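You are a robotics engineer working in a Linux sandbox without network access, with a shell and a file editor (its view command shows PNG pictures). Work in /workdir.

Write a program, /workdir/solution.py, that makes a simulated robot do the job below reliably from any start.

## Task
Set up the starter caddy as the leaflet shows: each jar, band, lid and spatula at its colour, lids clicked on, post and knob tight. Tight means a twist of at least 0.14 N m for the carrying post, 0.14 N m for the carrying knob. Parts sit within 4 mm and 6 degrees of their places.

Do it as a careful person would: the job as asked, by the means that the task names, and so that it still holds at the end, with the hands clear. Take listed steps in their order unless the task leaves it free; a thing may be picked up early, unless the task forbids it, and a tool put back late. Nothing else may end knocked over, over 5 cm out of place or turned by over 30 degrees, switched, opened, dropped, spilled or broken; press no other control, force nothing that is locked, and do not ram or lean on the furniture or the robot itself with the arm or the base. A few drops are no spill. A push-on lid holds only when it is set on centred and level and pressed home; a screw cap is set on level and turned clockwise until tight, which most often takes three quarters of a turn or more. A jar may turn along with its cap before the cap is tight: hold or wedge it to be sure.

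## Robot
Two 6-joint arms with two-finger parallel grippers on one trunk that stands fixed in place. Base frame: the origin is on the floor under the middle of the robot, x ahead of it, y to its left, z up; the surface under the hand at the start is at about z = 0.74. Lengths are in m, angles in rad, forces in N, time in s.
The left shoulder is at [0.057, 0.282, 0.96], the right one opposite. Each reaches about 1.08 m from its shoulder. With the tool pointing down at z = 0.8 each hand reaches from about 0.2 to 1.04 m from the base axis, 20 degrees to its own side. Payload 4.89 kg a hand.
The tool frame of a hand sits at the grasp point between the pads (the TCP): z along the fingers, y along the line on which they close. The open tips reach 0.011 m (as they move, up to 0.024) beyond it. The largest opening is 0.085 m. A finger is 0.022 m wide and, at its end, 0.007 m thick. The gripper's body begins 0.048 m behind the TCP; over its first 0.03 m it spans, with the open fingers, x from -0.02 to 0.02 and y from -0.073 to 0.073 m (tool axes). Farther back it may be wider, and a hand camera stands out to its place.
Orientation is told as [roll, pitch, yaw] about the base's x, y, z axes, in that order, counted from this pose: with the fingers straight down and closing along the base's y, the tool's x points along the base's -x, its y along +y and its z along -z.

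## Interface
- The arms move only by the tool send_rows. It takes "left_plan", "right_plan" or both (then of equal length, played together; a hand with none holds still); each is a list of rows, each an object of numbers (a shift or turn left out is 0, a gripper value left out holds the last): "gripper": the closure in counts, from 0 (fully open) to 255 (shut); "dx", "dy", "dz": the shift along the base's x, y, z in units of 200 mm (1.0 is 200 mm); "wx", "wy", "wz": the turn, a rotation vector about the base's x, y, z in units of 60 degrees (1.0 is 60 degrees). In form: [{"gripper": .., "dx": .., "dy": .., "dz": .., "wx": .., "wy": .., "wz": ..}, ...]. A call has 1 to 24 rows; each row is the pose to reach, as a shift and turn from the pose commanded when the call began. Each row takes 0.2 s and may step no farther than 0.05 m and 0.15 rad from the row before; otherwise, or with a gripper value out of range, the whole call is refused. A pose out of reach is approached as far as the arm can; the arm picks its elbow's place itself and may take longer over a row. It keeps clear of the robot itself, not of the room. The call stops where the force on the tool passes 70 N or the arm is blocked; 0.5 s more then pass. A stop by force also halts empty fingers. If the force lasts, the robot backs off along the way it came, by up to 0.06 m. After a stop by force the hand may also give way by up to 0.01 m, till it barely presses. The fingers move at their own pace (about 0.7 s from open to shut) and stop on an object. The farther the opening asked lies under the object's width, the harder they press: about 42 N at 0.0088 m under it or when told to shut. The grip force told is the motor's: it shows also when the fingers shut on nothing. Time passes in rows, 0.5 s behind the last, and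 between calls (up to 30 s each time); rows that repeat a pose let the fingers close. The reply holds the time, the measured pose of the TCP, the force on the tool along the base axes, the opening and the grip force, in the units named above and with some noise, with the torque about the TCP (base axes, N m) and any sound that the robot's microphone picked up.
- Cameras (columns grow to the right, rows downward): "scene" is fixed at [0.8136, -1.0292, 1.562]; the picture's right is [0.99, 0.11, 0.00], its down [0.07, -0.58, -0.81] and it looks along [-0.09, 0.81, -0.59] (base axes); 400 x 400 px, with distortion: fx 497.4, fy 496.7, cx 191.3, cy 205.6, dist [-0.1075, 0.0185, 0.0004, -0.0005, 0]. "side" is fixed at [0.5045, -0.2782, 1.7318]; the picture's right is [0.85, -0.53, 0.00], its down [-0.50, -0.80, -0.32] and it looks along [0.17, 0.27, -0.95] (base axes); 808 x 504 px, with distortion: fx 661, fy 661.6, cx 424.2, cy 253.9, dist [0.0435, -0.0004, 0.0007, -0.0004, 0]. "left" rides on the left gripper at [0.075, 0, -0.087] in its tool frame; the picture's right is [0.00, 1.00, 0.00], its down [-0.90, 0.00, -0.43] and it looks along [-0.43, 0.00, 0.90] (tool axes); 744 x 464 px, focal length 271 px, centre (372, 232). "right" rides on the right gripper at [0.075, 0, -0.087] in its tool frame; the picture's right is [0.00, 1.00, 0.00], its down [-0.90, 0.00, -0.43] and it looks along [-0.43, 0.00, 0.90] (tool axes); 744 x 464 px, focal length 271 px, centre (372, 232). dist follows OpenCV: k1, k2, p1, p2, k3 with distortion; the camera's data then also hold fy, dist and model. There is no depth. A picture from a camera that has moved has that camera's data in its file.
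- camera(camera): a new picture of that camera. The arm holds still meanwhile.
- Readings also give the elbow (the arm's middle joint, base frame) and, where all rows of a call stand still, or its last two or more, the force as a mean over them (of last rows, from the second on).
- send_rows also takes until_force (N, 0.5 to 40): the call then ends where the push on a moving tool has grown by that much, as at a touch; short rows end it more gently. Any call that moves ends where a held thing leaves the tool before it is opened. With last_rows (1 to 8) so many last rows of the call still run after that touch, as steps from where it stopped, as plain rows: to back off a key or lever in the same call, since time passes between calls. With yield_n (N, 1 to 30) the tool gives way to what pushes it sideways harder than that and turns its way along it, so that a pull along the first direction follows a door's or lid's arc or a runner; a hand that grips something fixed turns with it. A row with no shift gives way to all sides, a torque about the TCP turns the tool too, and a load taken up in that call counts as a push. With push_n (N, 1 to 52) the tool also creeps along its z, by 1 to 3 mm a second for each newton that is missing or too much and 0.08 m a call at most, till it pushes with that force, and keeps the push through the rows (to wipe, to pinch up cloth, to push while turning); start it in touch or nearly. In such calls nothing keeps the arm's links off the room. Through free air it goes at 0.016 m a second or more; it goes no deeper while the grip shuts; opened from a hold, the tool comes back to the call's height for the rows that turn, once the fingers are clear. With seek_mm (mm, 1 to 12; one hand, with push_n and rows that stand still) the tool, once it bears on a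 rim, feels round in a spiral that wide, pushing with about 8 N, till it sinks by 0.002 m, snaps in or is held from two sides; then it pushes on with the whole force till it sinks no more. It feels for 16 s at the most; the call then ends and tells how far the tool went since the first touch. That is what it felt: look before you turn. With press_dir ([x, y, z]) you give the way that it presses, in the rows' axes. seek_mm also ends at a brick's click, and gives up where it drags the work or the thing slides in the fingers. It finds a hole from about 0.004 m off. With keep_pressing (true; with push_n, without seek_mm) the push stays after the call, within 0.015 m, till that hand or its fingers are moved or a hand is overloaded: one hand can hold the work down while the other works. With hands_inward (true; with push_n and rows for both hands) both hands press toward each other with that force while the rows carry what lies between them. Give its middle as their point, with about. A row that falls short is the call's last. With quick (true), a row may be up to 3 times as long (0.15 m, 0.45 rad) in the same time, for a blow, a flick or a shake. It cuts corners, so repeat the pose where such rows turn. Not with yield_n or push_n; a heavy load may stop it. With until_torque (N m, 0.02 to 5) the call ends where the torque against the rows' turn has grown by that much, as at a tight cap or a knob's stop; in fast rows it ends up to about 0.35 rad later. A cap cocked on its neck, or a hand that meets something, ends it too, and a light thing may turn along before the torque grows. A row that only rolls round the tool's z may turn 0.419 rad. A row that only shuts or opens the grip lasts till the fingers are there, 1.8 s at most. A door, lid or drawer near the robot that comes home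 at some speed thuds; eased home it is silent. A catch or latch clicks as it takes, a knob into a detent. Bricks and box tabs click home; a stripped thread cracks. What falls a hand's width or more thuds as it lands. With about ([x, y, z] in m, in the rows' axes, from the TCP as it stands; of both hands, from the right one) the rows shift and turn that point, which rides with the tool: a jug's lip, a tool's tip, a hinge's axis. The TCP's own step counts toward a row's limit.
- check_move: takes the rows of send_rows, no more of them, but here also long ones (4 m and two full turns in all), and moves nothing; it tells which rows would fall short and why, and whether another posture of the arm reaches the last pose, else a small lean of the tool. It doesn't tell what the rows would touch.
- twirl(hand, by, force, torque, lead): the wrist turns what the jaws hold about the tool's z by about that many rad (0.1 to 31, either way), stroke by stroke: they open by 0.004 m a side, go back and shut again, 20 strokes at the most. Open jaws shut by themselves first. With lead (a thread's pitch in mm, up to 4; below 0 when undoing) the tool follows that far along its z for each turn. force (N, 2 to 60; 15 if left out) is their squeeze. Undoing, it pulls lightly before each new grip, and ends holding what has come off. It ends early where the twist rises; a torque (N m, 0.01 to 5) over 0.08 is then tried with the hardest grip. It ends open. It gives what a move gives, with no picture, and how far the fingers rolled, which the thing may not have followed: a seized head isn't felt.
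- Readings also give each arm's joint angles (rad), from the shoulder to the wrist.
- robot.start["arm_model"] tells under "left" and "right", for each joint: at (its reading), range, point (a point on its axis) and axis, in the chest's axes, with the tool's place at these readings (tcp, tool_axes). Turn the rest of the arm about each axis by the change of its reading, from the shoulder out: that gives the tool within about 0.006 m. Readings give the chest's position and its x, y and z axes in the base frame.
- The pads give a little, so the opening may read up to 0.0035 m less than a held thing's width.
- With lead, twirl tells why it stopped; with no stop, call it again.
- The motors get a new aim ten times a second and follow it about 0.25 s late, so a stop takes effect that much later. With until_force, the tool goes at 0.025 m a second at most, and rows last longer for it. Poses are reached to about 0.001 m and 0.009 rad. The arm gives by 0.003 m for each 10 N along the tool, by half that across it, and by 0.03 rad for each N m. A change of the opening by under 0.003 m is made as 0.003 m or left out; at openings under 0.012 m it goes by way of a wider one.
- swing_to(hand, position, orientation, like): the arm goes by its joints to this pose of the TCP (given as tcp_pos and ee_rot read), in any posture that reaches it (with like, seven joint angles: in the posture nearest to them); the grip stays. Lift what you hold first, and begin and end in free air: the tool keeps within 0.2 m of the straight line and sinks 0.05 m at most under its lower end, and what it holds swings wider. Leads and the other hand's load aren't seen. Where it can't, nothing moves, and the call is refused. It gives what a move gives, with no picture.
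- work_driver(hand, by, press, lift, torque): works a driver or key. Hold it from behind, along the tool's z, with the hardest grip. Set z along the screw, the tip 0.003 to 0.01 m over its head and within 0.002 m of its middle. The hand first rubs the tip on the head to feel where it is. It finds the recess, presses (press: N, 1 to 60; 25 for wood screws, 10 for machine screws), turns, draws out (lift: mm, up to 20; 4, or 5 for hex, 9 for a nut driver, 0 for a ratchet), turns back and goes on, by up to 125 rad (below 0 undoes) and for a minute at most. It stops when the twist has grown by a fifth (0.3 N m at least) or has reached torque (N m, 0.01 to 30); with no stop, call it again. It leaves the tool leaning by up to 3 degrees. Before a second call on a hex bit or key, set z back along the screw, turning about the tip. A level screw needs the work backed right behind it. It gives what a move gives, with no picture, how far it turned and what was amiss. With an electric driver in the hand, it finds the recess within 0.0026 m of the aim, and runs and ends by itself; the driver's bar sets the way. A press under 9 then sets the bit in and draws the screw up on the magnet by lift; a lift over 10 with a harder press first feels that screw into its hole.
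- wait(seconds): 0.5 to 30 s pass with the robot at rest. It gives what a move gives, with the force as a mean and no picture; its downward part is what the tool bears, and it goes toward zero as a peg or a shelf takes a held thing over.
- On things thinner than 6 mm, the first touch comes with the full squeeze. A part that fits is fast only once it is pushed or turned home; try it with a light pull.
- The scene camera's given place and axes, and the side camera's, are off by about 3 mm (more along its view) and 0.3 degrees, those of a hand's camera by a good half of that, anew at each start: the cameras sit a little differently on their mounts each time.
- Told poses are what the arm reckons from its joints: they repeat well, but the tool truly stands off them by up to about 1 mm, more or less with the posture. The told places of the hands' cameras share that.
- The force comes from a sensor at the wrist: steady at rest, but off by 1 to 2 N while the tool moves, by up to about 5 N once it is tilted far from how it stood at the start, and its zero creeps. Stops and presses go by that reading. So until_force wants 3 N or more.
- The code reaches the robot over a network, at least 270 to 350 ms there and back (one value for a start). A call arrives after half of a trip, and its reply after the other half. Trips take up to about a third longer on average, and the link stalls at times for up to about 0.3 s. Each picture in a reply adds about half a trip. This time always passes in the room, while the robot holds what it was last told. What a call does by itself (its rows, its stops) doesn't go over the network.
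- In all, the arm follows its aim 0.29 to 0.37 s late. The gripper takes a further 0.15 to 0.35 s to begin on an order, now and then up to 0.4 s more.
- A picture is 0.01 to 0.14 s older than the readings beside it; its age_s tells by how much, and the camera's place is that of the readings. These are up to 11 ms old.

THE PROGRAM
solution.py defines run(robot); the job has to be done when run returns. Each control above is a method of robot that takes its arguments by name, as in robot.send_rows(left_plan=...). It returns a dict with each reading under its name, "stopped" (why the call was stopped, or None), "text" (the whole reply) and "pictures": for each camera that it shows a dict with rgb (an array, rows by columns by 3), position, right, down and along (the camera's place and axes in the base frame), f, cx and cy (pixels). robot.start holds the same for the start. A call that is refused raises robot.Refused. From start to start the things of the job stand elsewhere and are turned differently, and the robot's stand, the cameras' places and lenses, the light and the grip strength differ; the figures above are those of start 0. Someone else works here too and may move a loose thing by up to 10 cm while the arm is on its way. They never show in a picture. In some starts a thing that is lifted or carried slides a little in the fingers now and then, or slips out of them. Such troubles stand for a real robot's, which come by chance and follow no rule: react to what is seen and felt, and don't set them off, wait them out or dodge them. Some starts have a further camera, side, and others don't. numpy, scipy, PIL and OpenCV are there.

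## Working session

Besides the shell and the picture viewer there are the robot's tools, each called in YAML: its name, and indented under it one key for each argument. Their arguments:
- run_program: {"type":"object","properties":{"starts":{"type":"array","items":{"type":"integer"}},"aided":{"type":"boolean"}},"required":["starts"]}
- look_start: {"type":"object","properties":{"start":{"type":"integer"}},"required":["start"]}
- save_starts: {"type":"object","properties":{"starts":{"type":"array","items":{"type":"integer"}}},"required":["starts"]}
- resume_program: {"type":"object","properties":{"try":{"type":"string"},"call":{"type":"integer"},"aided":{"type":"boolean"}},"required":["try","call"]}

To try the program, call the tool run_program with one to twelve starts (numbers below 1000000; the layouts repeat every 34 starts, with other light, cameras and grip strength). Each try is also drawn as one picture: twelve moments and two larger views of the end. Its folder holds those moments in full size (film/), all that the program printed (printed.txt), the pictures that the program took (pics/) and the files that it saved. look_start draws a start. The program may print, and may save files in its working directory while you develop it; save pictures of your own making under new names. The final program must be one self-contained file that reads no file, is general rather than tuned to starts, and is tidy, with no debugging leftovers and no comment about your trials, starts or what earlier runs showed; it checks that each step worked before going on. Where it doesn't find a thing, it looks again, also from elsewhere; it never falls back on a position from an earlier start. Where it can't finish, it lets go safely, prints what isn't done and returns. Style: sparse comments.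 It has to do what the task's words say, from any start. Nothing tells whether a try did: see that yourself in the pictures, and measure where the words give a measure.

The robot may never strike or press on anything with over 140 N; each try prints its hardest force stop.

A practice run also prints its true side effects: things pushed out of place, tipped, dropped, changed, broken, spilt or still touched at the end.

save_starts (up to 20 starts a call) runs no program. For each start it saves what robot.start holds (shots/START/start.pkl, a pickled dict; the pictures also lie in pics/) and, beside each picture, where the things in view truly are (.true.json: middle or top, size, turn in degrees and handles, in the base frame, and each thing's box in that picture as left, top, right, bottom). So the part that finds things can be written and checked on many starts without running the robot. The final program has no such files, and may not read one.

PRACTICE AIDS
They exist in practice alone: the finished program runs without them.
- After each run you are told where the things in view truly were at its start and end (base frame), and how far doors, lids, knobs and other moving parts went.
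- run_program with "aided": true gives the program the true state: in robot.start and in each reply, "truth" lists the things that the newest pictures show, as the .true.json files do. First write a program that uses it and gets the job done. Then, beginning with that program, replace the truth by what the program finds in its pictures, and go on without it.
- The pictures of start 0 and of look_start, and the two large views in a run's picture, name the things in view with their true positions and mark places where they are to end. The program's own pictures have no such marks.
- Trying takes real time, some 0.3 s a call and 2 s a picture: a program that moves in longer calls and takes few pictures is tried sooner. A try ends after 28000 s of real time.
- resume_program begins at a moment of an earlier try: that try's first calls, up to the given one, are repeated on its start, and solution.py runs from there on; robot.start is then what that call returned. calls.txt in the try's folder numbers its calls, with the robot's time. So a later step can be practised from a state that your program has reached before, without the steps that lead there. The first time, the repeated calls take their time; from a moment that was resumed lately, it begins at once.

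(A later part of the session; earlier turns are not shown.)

run_program:
  starts: [39,50,52,53,59,60,67,71,72,76,79,96]
  aided: true

```text
start 39: the program ran to its end; ended at 1856 s after 791 calls; force stops 0; side effects: none; picture: runs/019_start39/film.png
truly, at the start (base frame, m): caddy base middle [0.697, 0.046, 0.76], turned -45.0 degrees; rye starter jar middle [0.503, 0.029, 0.779], turned -94.0 degrees; level band middle [0.785, -0.141, 0.746], turned -77.0 degrees; jar spatula middle [0.829, -0.224, 0.812], turned -47.0 degrees; wheat starter jar middle [0.693, 0.263, 0.779], turned 155.0 degrees; level band middle [0.682, -0.173, 0.746], turned 61.0 degrees; jar spatula middle [0.921, -0.137, 0.812], turned -47.0 degrees; spelt starter jar middle [0.459, 0.102, 0.779], turned 134.0 degrees; level band middle [0.889, 0.083, 0.746], turned -64.0 degrees; jar spatula middle [0.768, -0.281, 0.812], turned -47.0 degrees; barley starter jar middle [0.555, 0.165, 0.779], turned 69.0 degrees; level band middle [0.831, -0.057, 0.746], turned -43.0 degrees; jar spatula middle [0.86, -0.195, 0.812], turned -47.0 degrees; long thermometer middle [1.037, -0.007, 0.75], turned -87.0 degrees; marker pen middle [0.798, -0.252, 0.81], turned -47.0 degrees; jar lid middle [0.607, 0.388, 0.748], turned 63.0 degrees
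truly, at the end (base frame, m): caddy base middle [0.697, 0.046, 0.76], turned -45.0 degrees; rye starter jar middle [0.692, 0.11, 0.789], turned -74.0 degrees; level band middle [0.692, 0.11, 0.796], turned -28.0 degrees; jar spatula middle [0.654, 0.148, 0.812], turned -45.0 degrees; wheat starter jar middle [0.762, 0.04, 0.789], turned 105.0 degrees; level band middle [0.762, 0.039, 0.796], turned 130.0 degrees; jar spatula middle [0.799, 0.002, 0.812], turned -45.0 degrees; spelt starter jar middle [0.633, 0.051, 0.789], turned 134.0 degrees; level band middle [0.633, 0.051, 0.796], turned 166.0 degrees; jar spatula middle [0.595, 0.089, 0.812], turned -46.0 degrees; barley starter jar middle [0.702, -0.019, 0.789], turned 39.0 degrees; level band middle [0.702, -0.019, 0.796], turned 17.0 degrees; jar spatula middle [0.74, -0.058, 0.812], turned -46.0 degrees; long thermometer middle [0.649, 0.004, 0.801], turned 153.0 degrees; marker pen middle [0.74, 0.089, 0.81], turned -17.0 degrees; jar lid middle [0.692, 0.11, 0.823], turned 91.0 degrees
Not done: the thermometer (the thermometer stands askew).

start 50: the program ran to its end; ended at 2352 s after 1014 calls; force stops 0; side effects: none; picture: runs/019_start50/film.png
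truly, at the start (base frame, m): caddy base middle [0.644, 0.014, 0.76], turned -38.0 degrees; rye starter jar middle [0.37, 0.058, 0.779], turned 65.0 degrees; level band middle [0.744, -0.137, 0.746], turned -49.0 degrees; jar spatula middle [0.88, -0.164, 0.812], turned -49.0 degrees; wheat starter jar middle [0.592, 0.265, 0.779], turned -90.0 degrees; level band middle [0.673, -0.222, 0.746], turned 57.0 degrees; jar spatula middle [0.975, -0.081, 0.812], turned -49.0 degrees; spelt starter jar middle [0.469, 0.126, 0.779], turned -51.0 degrees; level band middle [0.93, 0.003, 0.746], turned -131.0 degrees; jar spatula middle [0.817, -0.22, 0.812], turned -49.0 degrees; barley starter jar middle [0.549, 0.185, 0.779], turned -52.0 degrees; level band middle [0.838, -0.068, 0.746], turned -57.0 degrees; jar spatula middle [0.911, -0.137, 0.812], turned -49.0 degrees; long thermometer middle [0.808, -0.265, 0.75], turned -64.0 degrees; marker pen middle [0.848, -0.192, 0.81], turned -49.0 degrees; jar lid middle [0.568, 0.391, 0.748], turned 134.0 degrees
truly, at the end (base frame, m): caddy base middle [0.643, 0.015, 0.76], turned -38.0 degrees; rye starter jar middle [0.63, 0.078, 0.789], turned 85.0 degrees; level band middle [0.629, 0.078, 0.796], turned 1.0 degrees; jar spatula middle [0.587, 0.111, 0.812], turned -38.0 degrees; wheat starter jar middle [0.708, 0.018, 0.789], turned -170.0 degrees; level band middle [0.708, 0.018, 0.796], turned 97.0 degrees; jar spatula middle [0.749, -0.016, 0.812], turned -38.0 degrees; spelt starter jar middle [0.577, 0.013, 0.789], turned -61.0 degrees; level band middle [0.577, 0.012, 0.796], turned -121.0 degrees; jar spatula middle [0.535, 0.045, 0.812], turned -38.0 degrees; barley starter jar middle [0.657, -0.049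, 0.789], turned -52.0 degrees; level band middle [0.657, -0.049, 0.796], turned -28.0 degrees; jar spatula middle [0.698, -0.082, 0.812], turned -38.0 degrees; long thermometer middle [0.602, -0.032, 0.801], turned 70.0 degrees; marker pen middle [0.68, 0.063, 0.81], turned -29.0 degrees; jar lid middle [0.63, 0.078, 0.823], turned 94.0 degrees
Not done: the blue lid (the blue lid was not between the fingers).

start 52: the program ran to its end; ended at 2419 s after 1118 calls; force stops 0; side effects: none; picture: runs/019_start52/film.png
truly, at the start (base frame, m): caddy base middle [0.614, -0.046, 0.76], turned -42.0 degrees; rye starter jar middle [0.387, 0.014, 0.779], turned 162.0 degrees; level band middle [0.734, -0.186, 0.746], turned -32.0 degrees; jar spatula middle [0.789, -0.283, 0.812], turned -43.0 degrees; wheat starter jar middle [0.652, 0.254, 0.779], turned 4.0 degrees; level band middle [0.52, -0.183, 0.746], turned -115.0 degrees; jar spatula middle [0.875, -0.191, 0.812], turned -43.0 degrees; spelt starter jar middle [0.463, 0.059, 0.779], turned -39.0 degrees; level band middle [0.851, -0.017, 0.746], turned 14.0 degrees; jar spatula middle [0.732, -0.344, 0.812], turned -43.0 degrees; barley starter jar middle [0.548, 0.199, 0.779], turned 180.0 degrees; level band middle [0.82, -0.135, 0.746], turned -128.0 degrees; jar spatula middle [0.818, -0.252, 0.812], turned -43.0 degrees; long thermometer middle [1.005, -0.154, 0.75], turned 33.0 degrees; marker pen middle [0.76, -0.314, 0.81], turned -43.0 degrees; jar lid middle [0.718, 0.353, 0.748], turned 55.0 degrees
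truly, at the end (base frame, m): caddy base middle [0.614, -0.047, 0.76], turned -42.0 degrees; rye starter jar middle [0.606, 0.019, 0.789], turned 152.0 degrees; level band middle [0.606, 0.019, 0.796], turned 8.0 degrees; jar spatula middle [0.565, 0.054, 0.812], turned -43.0 degrees; wheat starter jar middle [0.679, -0.049, 0.789], turned -46.0 degrees; level band middle [0.678, -0.049, 0.796], turned -85.0 degrees; jar spatula middle [0.718, -0.084, 0.812], turned -42.0 degrees; spelt starter jar middle [0.548, -0.044, 0.789], turned -49.0 degrees; level band middle [0.548, -0.044, 0.796], turned 33.0 degrees; jar spatula middle [0.508, -0.009, 0.812], turned -43.0 degrees; barley starter jar middle [0.623, -0.111, 0.789], turned -180.0 degrees; level band middle [0.623, -0.111, 0.796], turned 121.0 degrees; jar spatula middle [0.661, -0.147, 0.812], turned -43.0 degrees; long thermometer middle [0.574, -0.096, 0.801], turned 59.0 degrees; marker pen middle [0.655, -0.001, 0.81], turned -13.0 degrees; jar lid middle [0.606, 0.019, 0.823], turned 15.0 degrees
The caddy is set up.

start 53: the program did not end by itself; ended at 15377 s after 6324 calls; force stops 4, the hardest at 108 N; side effects: caddy base on the floor; caddy jar wheat on the floor; caddy band wheat on the floor; caddy lid wheat on the floor; caddy spatula wheat on the floor; caddy jar spelt on the floor; picture: runs/019_start53/film.png
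truly, at the start (base frame, m): caddy base middle [0.634, -0.024, 0.76], turned -41.0 degrees; rye starter jar middle [0.459, -0.105, 0.779], turned -108.0 degrees; level band middle [0.703, -0.203, 0.746], turned -42.0 degrees; jar spatula middle [0.801, -0.279, 0.812], turned -45.0 degrees; wheat starter jar middle [0.681, 0.167, 0.779], turned 11.0 degrees; level band middle [0.644, -0.27, 0.746], turned 73.0 degrees; jar spatula middle [0.89, -0.19, 0.812], turned -45.0 degrees; spelt starter jar middle [0.485, 0.088, 0.779], turned 48.0 degrees; level band middle [0.857, -0.013, 0.746], turned -56.0 degrees; jar spatula middle [0.742, -0.338, 0.812], turned -45.0 degrees; barley starter jar middle [0.554, 0.154, 0.779], turned 27.0 degrees; level band middle [0.795, -0.163, 0.746], turned 12.0 degrees; jar spatula middle [0.831, -0.249, 0.812], turned -45.0 degrees; long thermometer middle [0.993, -0.089, 0.75], turned 84.0 degrees; marker pen middle [0.771, -0.309, 0.81], turned -45.0 degrees; jar lid middle [0.549, 0.311, 0.748], turned 94.0 degrees
truly, at the end (base frame, m): caddy base middle [0.023, -0.511, 0.026], turned 28.0 degrees; rye starter jar middle [0.176, -0.136, 0.088], turned -58.0 degrees; level band middle [0.175, -0.137, 0.068], turned -145.0 degrees; jar spatula middle [0.117, -0.134, 0.051], turned -39.0 degrees; wheat starter jar middle [0.264, -0.344, 0.027], turned -51.0 degrees; level band middle [0.271, -0.339, 0.028], turned 125.0 degrees; jar spatula middle [0.205, -0.488, 0.006], turned 133.0 degrees; spelt starter jar middle [0.452, -0.134, 0.027], turned -28.0 degrees; level band middle [0.448, -0.141, 0.028], turned -30.0 degrees; jar spatula middle [0.306, 0.019, 0.006], turned -62.0 degrees; barley starter jar middle [0.1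, -0.272, 0.027], turned 156.0 degrees; level band middle [0.104, -0.264, 0.028], turned 156.0 degrees; jar spatula middle [0.071, -0.548, 0.007], turned -122.0 degrees; long thermometer middle [1.016, -0.101, 0.795], turned 133.0 degrees; marker pen middle [0.339, -0.199, 0.007], turned -92.0 degrees; jar lid middle [0.176, -0.136, 0.054], turned 159.0 degrees

start 59: the program ran to its end; ended at 2901 s after 1409 calls; force stops 0; side effects: none; picture: runs/019_start59/film.png
truly, at the start (base frame, m): caddy base middle [0.619, -0.023, 0.76], turned -137.0 degrees; rye starter jar middle [0.4, -0.015, 0.779], turned -159.0 degrees; level band middle [0.731, -0.127, 0.746], turned -53.0 degrees; jar spatula middle [0.799, -0.192, 0.812], turned -50.0 degrees; wheat starter jar middle [0.599, 0.172, 0.779], turned 79.0 degrees; level band middle [0.63, -0.214, 0.746], turned -51.0 degrees; jar spatula middle [0.896, -0.112, 0.812], turned -50.0 degrees; spelt starter jar middle [0.487, 0.097, 0.779], turned -68.0 degrees; level band middle [0.837, 0.046, 0.746], turned -35.0 degrees; jar spatula middle [0.735, -0.246, 0.812], turned -50.0 degrees; barley starter jar middle [0.413, 0.146, 0.779], turned -81.0 degrees; level band middle [0.792, -0.069, 0.746], turned -43.0 degrees; jar spatula middle [0.832, -0.165, 0.812], turned -50.0 degrees; long thermometer middle [0.996, -0.043, 0.75], turned 55.0 degrees; marker pen middle [0.767, -0.219, 0.81], turned -50.0 degrees; jar lid middle [0.547, 0.356, 0.748], turned 79.0 degrees
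truly, at the end (base frame, m): caddy base middle [0.619, -0.023, 0.76], turned -137.0 degrees; rye starter jar middle [0.684, -0.019, 0.789], turned -149.0 degrees; level band middle [0.684, -0.019, 0.796], turned -81.0 degrees; jar spatula middle [0.723, 0.017, 0.812], turned 43.0 degrees; wheat starter jar middle [0.612, -0.089, 0.789], turned 88.0 degrees; level band middle [0.612, -0.089, 0.796], turned -61.0 degrees; jar spatula middle [0.573, -0.125, 0.812], turned 43.0 degrees; spelt starter jar middle [0.627, 0.041, 0.789], turned -67.0 degrees; level band middle [0.627, 0.041, 0.796], turned -65.0 degrees; jar spatula middle [0.665, 0.078, 0.812], turned 43.0 degrees; barley starter jar middle [0.553, -0.027, 0.789], turned -111.0 degrees; level band middle [0.554, -0.027, 0.796], turned -107.0 degrees; jar spatula middle [0.516, -0.064, 0.812], turned 76.0 degrees; long thermometer middle [0.573, 0.019, 0.801], turned 92.0 degrees; marker pen middle [0.786, -0.142, 0.747], turned -14.0 degrees; jar lid middle [0.684, -0.019, 0.823], turned 39.0 degrees
Not done: the pen (no hand can take the pen).

start 60: the program ran to its end; ended at 1606 s after 627 calls; force stops 0; side effects: none; picture: runs/019_start60/film.png
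truly, at the start (base frame, m): caddy base middle [0.697, 0.046, 0.76], turned -45.0 degrees; rye starter jar middle [0.494, 0.03, 0.779], turned 50.0 degrees; level band middle [0.805, -0.164, 0.746], turned -56.0 degrees; jar spatula middle [0.882, -0.199, 0.812], turned -45.0 degrees; wheat starter jar middle [0.661, 0.254, 0.779], turned 147.0 degrees; level band middle [0.641, -0.129, 0.746], turned -74.0 degrees; jar spatula middle [0.971, -0.11, 0.812], turned -45.0 degrees; spelt starter jar middle [0.503, 0.141, 0.779], turned 145.0 degrees; level band middle [0.893, 0.048, 0.746], turned -52.0 degrees; jar spatula middle [0.823, -0.258, 0.812], turned -45.0 degrees; barley starter jar middle [0.583, 0.216, 0.779], turned 137.0 degrees; level band middle [0.908, -0.058, 0.746], turned -36.0 degrees; jar spatula middle [0.912, -0.169, 0.812], turned -45.0 degrees; long thermometer middle [0.724, -0.272, 0.75], turned -150.0 degrees; marker pen middle [0.852, -0.228, 0.81], turned -45.0 degrees; jar lid middle [0.675, 0.432, 0.748], turned 34.0 degrees
truly, at the end (base frame, m): caddy base middle [0.696, 0.045, 0.76], turned -47.0 degrees; rye starter jar middle [0.692, 0.11, 0.789], turned 130.0 degrees; level band middle [0.692, 0.11, 0.796], turned -5.0 degrees; jar spatula middle [0.656, 0.149, 0.812], turned -48.0 degrees; wheat starter jar middle [0.76, 0.037, 0.789], turned -172.0 degrees; level band middle [0.76, 0.037, 0.796], turned -4.0 degrees; jar spatula middle [0.797, -0.002, 0.812], turned -47.0 degrees; spelt starter jar middle [0.631, 0.053, 0.789], turned 144.0 degrees; level band middle [0.631, 0.053, 0.796], turned 17.0 degrees; jar spatula middle [0.595, 0.092, 0.812], turned -47.0 degrees; barley starter jar middle [0.7, -0.02,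 0.789], turned 102.0 degrees; level band middle [0.699, -0.02, 0.796], turned 5.0 degrees; jar spatula middle [0.735, -0.059, 0.812], turned -48.0 degrees; long thermometer middle [0.647, 0.005, 0.801], turned 154.0 degrees; marker pen middle [0.741, 0.088, 0.81], turned -25.0 degrees; jar lid middle [0.692, 0.11, 0.823], turned 65.0 degrees
The caddy is set up.

start 67: the program ran to its end; ended at 1720 s after 763 calls; force stops 0; side effects: none; picture: runs/019_start67/film.png
truly, at the start (base frame, m): caddy base middle [0.638, -0.032, 0.76], turned -51.0 degrees; rye starter jar middle [0.382, -0.013, 0.779], turned -168.0 degrees; level band middle [0.731, -0.205, 0.746], turned -74.0 degrees; jar spatula middle [0.805, -0.255, 0.812], turned -45.0 degrees; wheat starter jar middle [0.583, 0.184, 0.779], turned 86.0 degrees; level band middle [0.644, -0.261, 0.746], turned 62.0 degrees; jar spatula middle [0.894, -0.166, 0.812], turned -45.0 degrees; spelt starter jar middle [0.463, 0.072, 0.779], turned -50.0 degrees; level band middle [0.871, -0.004, 0.746], turned -168.0 degrees; jar spatula middle [0.746, -0.315, 0.812], turned -45.0 degrees; barley starter jar middle [0.515, 0.138, 0.779], turned -47.0 degrees; level band middle [0.824, -0.108, 0.746], turned -29.0 degrees; jar spatula middle [0.835, -0.226, 0.812], turned -45.0 degrees; long thermometer middle [0.998, -0.004, 0.75], turned -126.0 degrees; marker pen middle [0.776, -0.285, 0.81], turned -45.0 degrees; jar lid middle [0.518, 0.254, 0.748], turned 158.0 degrees
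truly, at the end (base frame, m): caddy base middle [0.638, -0.032, 0.76], turned -51.0 degrees; rye starter jar middle [0.639, 0.034, 0.789], turned -168.0 degrees; level band middle [0.64, 0.034, 0.796], turned -34.0 degrees; jar spatula middle [0.606, 0.075, 0.812], turned -51.0 degrees; wheat starter jar middle [0.703, -0.044, 0.789], turned 79.0 degrees; level band middle [0.703, -0.044, 0.796], turned 92.0 degrees; jar spatula middle [0.736, -0.084, 0.812], turned -50.0 degrees; spelt starter jar middle [0.575, -0.019, 0.789], turned -60.0 degrees; level band middle [0.575, -0.019, 0.796], turned -158.0 degrees; jar spatula middle [0.541, 0.022, 0.812], turned -51.0 degrees; barley starter jar middle [0.638, -0.097, 0.789], turned -57.0 degrees; level band middle [0.638, -0.097, 0.796], turned 11.0 degrees; jar spatula middle [0.671, -0.138, 0.812], turned -51.0 degrees; long thermometer middle [0.588, -0.068, 0.801], turned -177.0 degrees; marker pen middle [0.686, 0.008, 0.81], turned -25.0 degrees; jar lid middle [0.639, 0.034, 0.823], turned 148.0 degrees
Not done: the thermometer (the thermometer stands askew).

start 71: the program ran to its end; ended at 1657 s after 682 calls; force stops 0; side effects: none; picture: runs/019_start71/film.png
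truly, at the start (base frame, m): caddy base middle [0.661, 0.011, 0.76], turned -45.0 degrees; rye starter jar middle [0.455, -0.007, 0.779], turned 16.0 degrees; level band middle [0.736, -0.195, 0.746], turned -58.0 degrees; jar spatula middle [0.841, -0.22, 0.812], turned -45.0 degrees; wheat starter jar middle [0.616, 0.234, 0.779], turned -145.0 degrees; level band middle [0.631, -0.162, 0.746], turned -22.0 degrees; jar spatula middle [0.93, -0.131, 0.812], turned -45.0 degrees; spelt starter jar middle [0.477, 0.092, 0.779], turned -41.0 degrees; level band middle [0.858, 0.018, 0.746], turned 17.0 degrees; jar spatula middle [0.781, -0.279, 0.812], turned -45.0 degrees; barley starter jar middle [0.544, 0.2, 0.779], turned -45.0 degrees; level band middle [0.816, -0.095, 0.746], turned 11.0 degrees; jar spatula middle [0.87, -0.19, 0.812], turned -45.0 degrees; long thermometer middle [1.035, -0.125, 0.75], turned 111.0 degrees; marker pen middle [0.811, -0.249, 0.81], turned -45.0 degrees; jar lid middle [0.593, 0.361, 0.748], turned 86.0 degrees
truly, at the end (base frame, m): caddy base middle [0.661, 0.01, 0.76], turned -50.0 degrees; rye starter jar middle [0.662, 0.076, 0.789], turned 36.0 degrees; level band middle [0.663, 0.075, 0.796], turned -30.0 degrees; jar spatula middle [0.627, 0.117, 0.812], turned -51.0 degrees; wheat starter jar middle [0.726, -0.002, 0.789], turned 175.0 degrees; level band middle [0.726, -0.002, 0.796], turned -10.0 degrees; jar spatula middle [0.759, -0.042, 0.812], turned -50.0 degrees; spelt starter jar middle [0.597, 0.022, 0.789], turned -72.0 degrees; level band middle [0.597, 0.022, 0.796], turned 28.0 degrees; jar spatula middle [0.562, 0.063, 0.812], turned -51.0 degrees; barley starter jar middle [0.662, -0.055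, 0.789], turned 25.0 degrees; level band middle [0.662, -0.055, 0.796], turned 50.0 degrees; jar spatula middle [0.694, -0.096, 0.812], turned -51.0 degrees; long thermometer middle [0.616, -0.032, 0.801], turned 76.0 degrees; marker pen middle [0.709, 0.05, 0.81], turned -25.0 degrees; jar lid middle [0.662, 0.076, 0.823], turned 35.0 degrees
The caddy is set up.

start 72: the program ran to its end; ended at 1775 s after 780 calls; force stops 0; side effects: none; picture: runs/019_start72/film.png
truly, at the start (base frame, m): caddy base middle [0.661, 0.011, 0.76], turned -45.0 degrees; rye starter jar middle [0.537, -0.073, 0.779], turned 135.0 degrees; level band middle [0.762, -0.169, 0.746], turned 50.0 degrees; jar spatula middle [0.873, -0.196, 0.812], turned -48.0 degrees; wheat starter jar middle [0.718, 0.167, 0.779], turned 120.0 degrees; level band middle [0.666, -0.23, 0.746], turned 116.0 degrees; jar spatula middle [0.967, -0.111, 0.812], turned -48.0 degrees; spelt starter jar middle [0.447, 0.05, 0.779], turned -65.0 degrees; level band middle [0.901, -0.043, 0.746], turned -99.0 degrees; jar spatula middle [0.811, -0.252, 0.812], turned -48.0 degrees; barley starter jar middle [0.582, 0.18, 0.779], turned -70.0 degrees; level band middle [0.819, -0.095, 0.746], turned -72.0 degrees; jar spatula middle [0.904, -0.167, 0.812], turned -48.0 degrees; long thermometer middle [0.8, 0.075, 0.75], turned 14.0 degrees; marker pen middle [0.842, -0.224, 0.81], turned -48.0 degrees; jar lid middle [0.6, 0.324, 0.748], turned 142.0 degrees
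truly, at the end (base frame, m): caddy base middle [0.66, 0.01, 0.76], turned -45.0 degrees; rye starter jar middle [0.655, 0.074, 0.789], turned -145.0 degrees; level band middle [0.655, 0.074, 0.796], turned 89.0 degrees; jar spatula middle [0.617, 0.112, 0.812], turned -46.0 degrees; wheat starter jar middle [0.725, 0.004, 0.789], turned 80.0 degrees; level band middle [0.725, 0.003, 0.796], turned 146.0 degrees; jar spatula middle [0.762, -0.035, 0.812], turned -45.0 degrees; spelt starter jar middle [0.594, 0.015, 0.789], turned -74.0 degrees; level band middle [0.595, 0.015, 0.796], turned -80.0 degrees; jar spatula middle [0.557, 0.052, 0.812], turned -46.0 degrees; barley starter jar middle [0.665, -0.056, 0.789], turned -80.0 degrees; level band middle [0.665, -0.056, 0.796], turned -42.0 degrees; jar spatula middle [0.702, -0.094, 0.812], turned -45.0 degrees; long thermometer middle [0.613, -0.031, 0.801], turned 152.0 degrees; marker pen middle [0.704, 0.053, 0.81], turned -28.0 degrees; jar lid middle [0.655, 0.074, 0.823], turned -166.0 degrees
The caddy is set up.

start 76: the program ran to its end; ended at 2026 s after 942 calls; force stops 0; side effects: none; picture: runs/019_start76/film.png
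truly, at the start (base frame, m): caddy base middle [0.611, -0.041, 0.76], turned -135.0 degrees; rye starter jar middle [0.411, 0.04, 0.779], turned 18.0 degrees; level band middle [0.752, -0.162, 0.746], turned -142.0 degrees; jar spatula middle [0.831, -0.223, 0.812], turned -42.0 degrees; wheat starter jar middle [0.703, 0.138, 0.779], turned -2.0 degrees; level band middle [0.668, -0.242, 0.746], turned -51.0 degrees; jar spatula middle [0.916, -0.13, 0.812], turned -42.0 degrees; spelt starter jar middle [0.486, 0.101, 0.779], turned -33.0 degrees; level band middle [0.827, 0.01, 0.746], turned 161.0 degrees; jar spatula middle [0.774, -0.285, 0.812], turned -42.0 degrees; barley starter jar middle [0.58, 0.165, 0.779], turned -34.0 degrees; level band middle [0.781, -0.073, 0.746], turned -53.0 degrees; jar spatula middle [0.859, -0.192, 0.812], turned -42.0 degrees; long thermometer middle [1.028, -0.04, 0.75], turned 47.0 degrees; marker pen middle [0.802, -0.254, 0.81], turned -42.0 degrees; jar lid middle [0.592, 0.308, 0.748], turned -100.0 degrees
truly, at the end (base frame, m): caddy base middle [0.611, -0.041, 0.76], turned -135.0 degrees; rye starter jar middle [0.676, -0.035, 0.789], turned 63.0 degrees; level band middle [0.676, -0.035, 0.796], turned 169.0 degrees; jar spatula middle [0.713, 0.003, 0.812], turned 45.0 degrees; wheat starter jar middle [0.605, -0.105, 0.789], turned -42.0 degrees; level band middle [0.605, -0.105, 0.796], turned -101.0 degrees; jar spatula middle [0.569, -0.144, 0.812], turned 45.0 degrees; spelt starter jar middle [0.616, 0.024, 0.789], turned -53.0 degrees; level band middle [0.617, 0.024, 0.796], turned 141.0 degrees; jar spatula middle [0.653, 0.062, 0.812], turned 45.0 degrees; barley starter jar middle [0.546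, -0.046, 0.789], turned -55.0 degrees; level band middle [0.547, -0.046, 0.796], turned -77.0 degrees; jar spatula middle [0.509, -0.085, 0.812], turned 45.0 degrees; long thermometer middle [1.044, -0.025, 0.75], turned 34.0 degrees; marker pen middle [0.654, -0.085, 0.81], turned -53.0 degrees; jar lid middle [0.676, -0.035, 0.823], turned -131.0 degrees
Not done: the thermometer (no hand can take the thermometer).

start 79: the program ran to its end; ended at 6170 s after 2867 calls; force stops 0; side effects: none; picture: runs/019_start79/film.png
truly, at the start (base frame, m): caddy base middle [0.773, 0.042, 0.76], turned -85.0 degrees; rye starter jar middle [0.608, 0.12, 0.779], turned 131.0 degrees; level band middle [0.691, -0.164, 0.746], turned -98.0 degrees; jar spatula middle [0.663, -0.263, 0.812], turned -88.0 degrees; wheat starter jar middle [0.92, 0.194, 0.779], turned 9.0 degrees; level band middle [0.606, -0.022, 0.746], turned -143.0 degrees; jar spatula middle [0.789, -0.259, 0.812], turned -88.0 degrees; spelt starter jar middle [0.626, 0.217, 0.779], turned 20.0 degrees; level band middle [0.909, -0.142, 0.746], turned -81.0 degrees; jar spatula middle [0.579, -0.265, 0.812], turned -88.0 degrees; barley starter jar middle [0.831, 0.226, 0.779], turned 71.0 degrees; level band middle [0.819, -0.173, 0.746], turned -111.0 degrees; jar spatula middle [0.705, -0.262, 0.812], turned -88.0 degrees; long thermometer middle [0.938, -0.029, 0.75], turned 164.0 degrees; marker pen middle [0.621, -0.264, 0.81], turned -88.0 degrees; jar lid middle [0.939, 0.284, 0.748], turned 129.0 degrees
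truly, at the end (base frame, m): caddy base middle [0.774, 0.042, 0.76], turned -86.0 degrees; rye starter jar middle [0.582, -0.088, 0.779], turned 9.0 degrees; level band middle [0.694, -0.114, 0.746], turned -70.0 degrees; jar spatula middle [0.659, -0.315, 0.749], turned 10.0 degrees; wheat starter jar middle [0.82, -0.005, 0.789], turned -1.0 degrees; level band middle [0.819, -0.005, 0.796], turned -144.0 degrees; jar spatula middle [0.823, -0.058, 0.812], turned -86.0 degrees; spelt starter jar middle [0.729, 0.088, 0.789], turned 10.0 degrees; level band middle [0.728, 0.089, 0.796], turned -59.0 degrees; jar spatula middle [0.723, 0.142, 0.812], turned -85.0 degrees; barley starter jar middle [0.736, -0.011, 0.789], turned 51.0 degrees; level band middle [0.736, -0.01, 0.796], turned -100.0 degrees; jar spatula middle [0.74, -0.064, 0.812], turned -85.0 degrees; long thermometer middle [0.712, 0.041, 0.801], turned 124.0 degrees; marker pen middle [0.835, 0.047, 0.81], turned -33.0 degrees; jar lid middle [0.939, 0.284, 0.748], turned 129.0 degrees
Not done: the post (no hand can take the post).
Not done: the knob (its turn did not come).
Not done: the red jar (the left arm fell short: out of reach).
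Not done: the red band (its turn did not come).
Not done: the red lid (its turn did not come).
Not done: the red spatula (the red spatula was not found).

start 96: the program ran to its end; ended at 1594 s after 629 calls; force stops 0; side effects: none; picture: runs/019_start96/film.png
truly, at the start (base frame, m): caddy base middle [0.626, 0.046, 0.76], turned -45.0 degrees; rye starter jar middle [0.406, 0.049, 0.779], turned -2.0 degrees; level band middle [0.556, -0.131, 0.746], turned 126.0 degrees; jar spatula middle [0.766, -0.199, 0.812], turned -44.0 degrees; wheat starter jar middle [0.69, 0.2, 0.779], turned 137.0 degrees; level band middle [0.627, -0.188, 0.746], turned 21.0 degrees; jar spatula middle [0.854, -0.109, 0.812], turned -44.0 degrees; spelt starter jar middle [0.456, 0.127, 0.779], turned 48.0 degrees; level band middle [0.855, 0.049, 0.746], turned -134.0 degrees; jar spatula middle [0.707, -0.259, 0.812], turned -44.0 degrees; barley starter jar middle [0.549, 0.218, 0.779], turned -1.0 degrees; level band middle [0.778, -0.047, 0.746], turned -32.0 degrees; jar spatula middle [0.795, -0.169, 0.812], turned -44.0 degrees; long thermometer middle [0.827, 0.064, 0.755], turned -106.0 degrees; marker pen middle [0.736, -0.229, 0.81], turned -44.0 degrees; jar lid middle [0.54, 0.357, 0.748], turned -170.0 degrees
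truly, at the end (base frame, m): caddy base middle [0.625, 0.046, 0.76], turned -45.0 degrees; rye starter jar middle [0.619, 0.111, 0.789], turned 78.0 degrees; level band middle [0.619, 0.112, 0.796], turned -144.0 degrees; jar spatula middle [0.582, 0.148, 0.812], turned -46.0 degrees; wheat starter jar middle [0.69, 0.04, 0.789], turned 97.0 degrees; level band middle [0.689, 0.04, 0.796], turned 100.0 degrees; jar spatula middle [0.727, 0.002, 0.812], turned -45.0 degrees; spelt starter jar middle [0.561, 0.051, 0.789], turned 38.0 degrees; level band middle [0.561, 0.051, 0.796], turned 97.0 degrees; jar spatula middle [0.523, 0.089, 0.812], turned -45.0 degrees; barley starter jar middle [0.631, -0.019, 0.789], turned -1.0 degrees; level band middle [0.63, -0.019, 0.796], turned 27.0 degrees; jar spatula middle [0.668, -0.057, 0.812], turned -46.0 degrees; long thermometer middle [0.579, 0.005, 0.801], turned 76.0 degrees; marker pen middle [0.668, 0.089, 0.81], turned -15.0 degrees; jar lid middle [0.619, 0.111, 0.823], turned 143.0 degrees
The caddy is set up.
```

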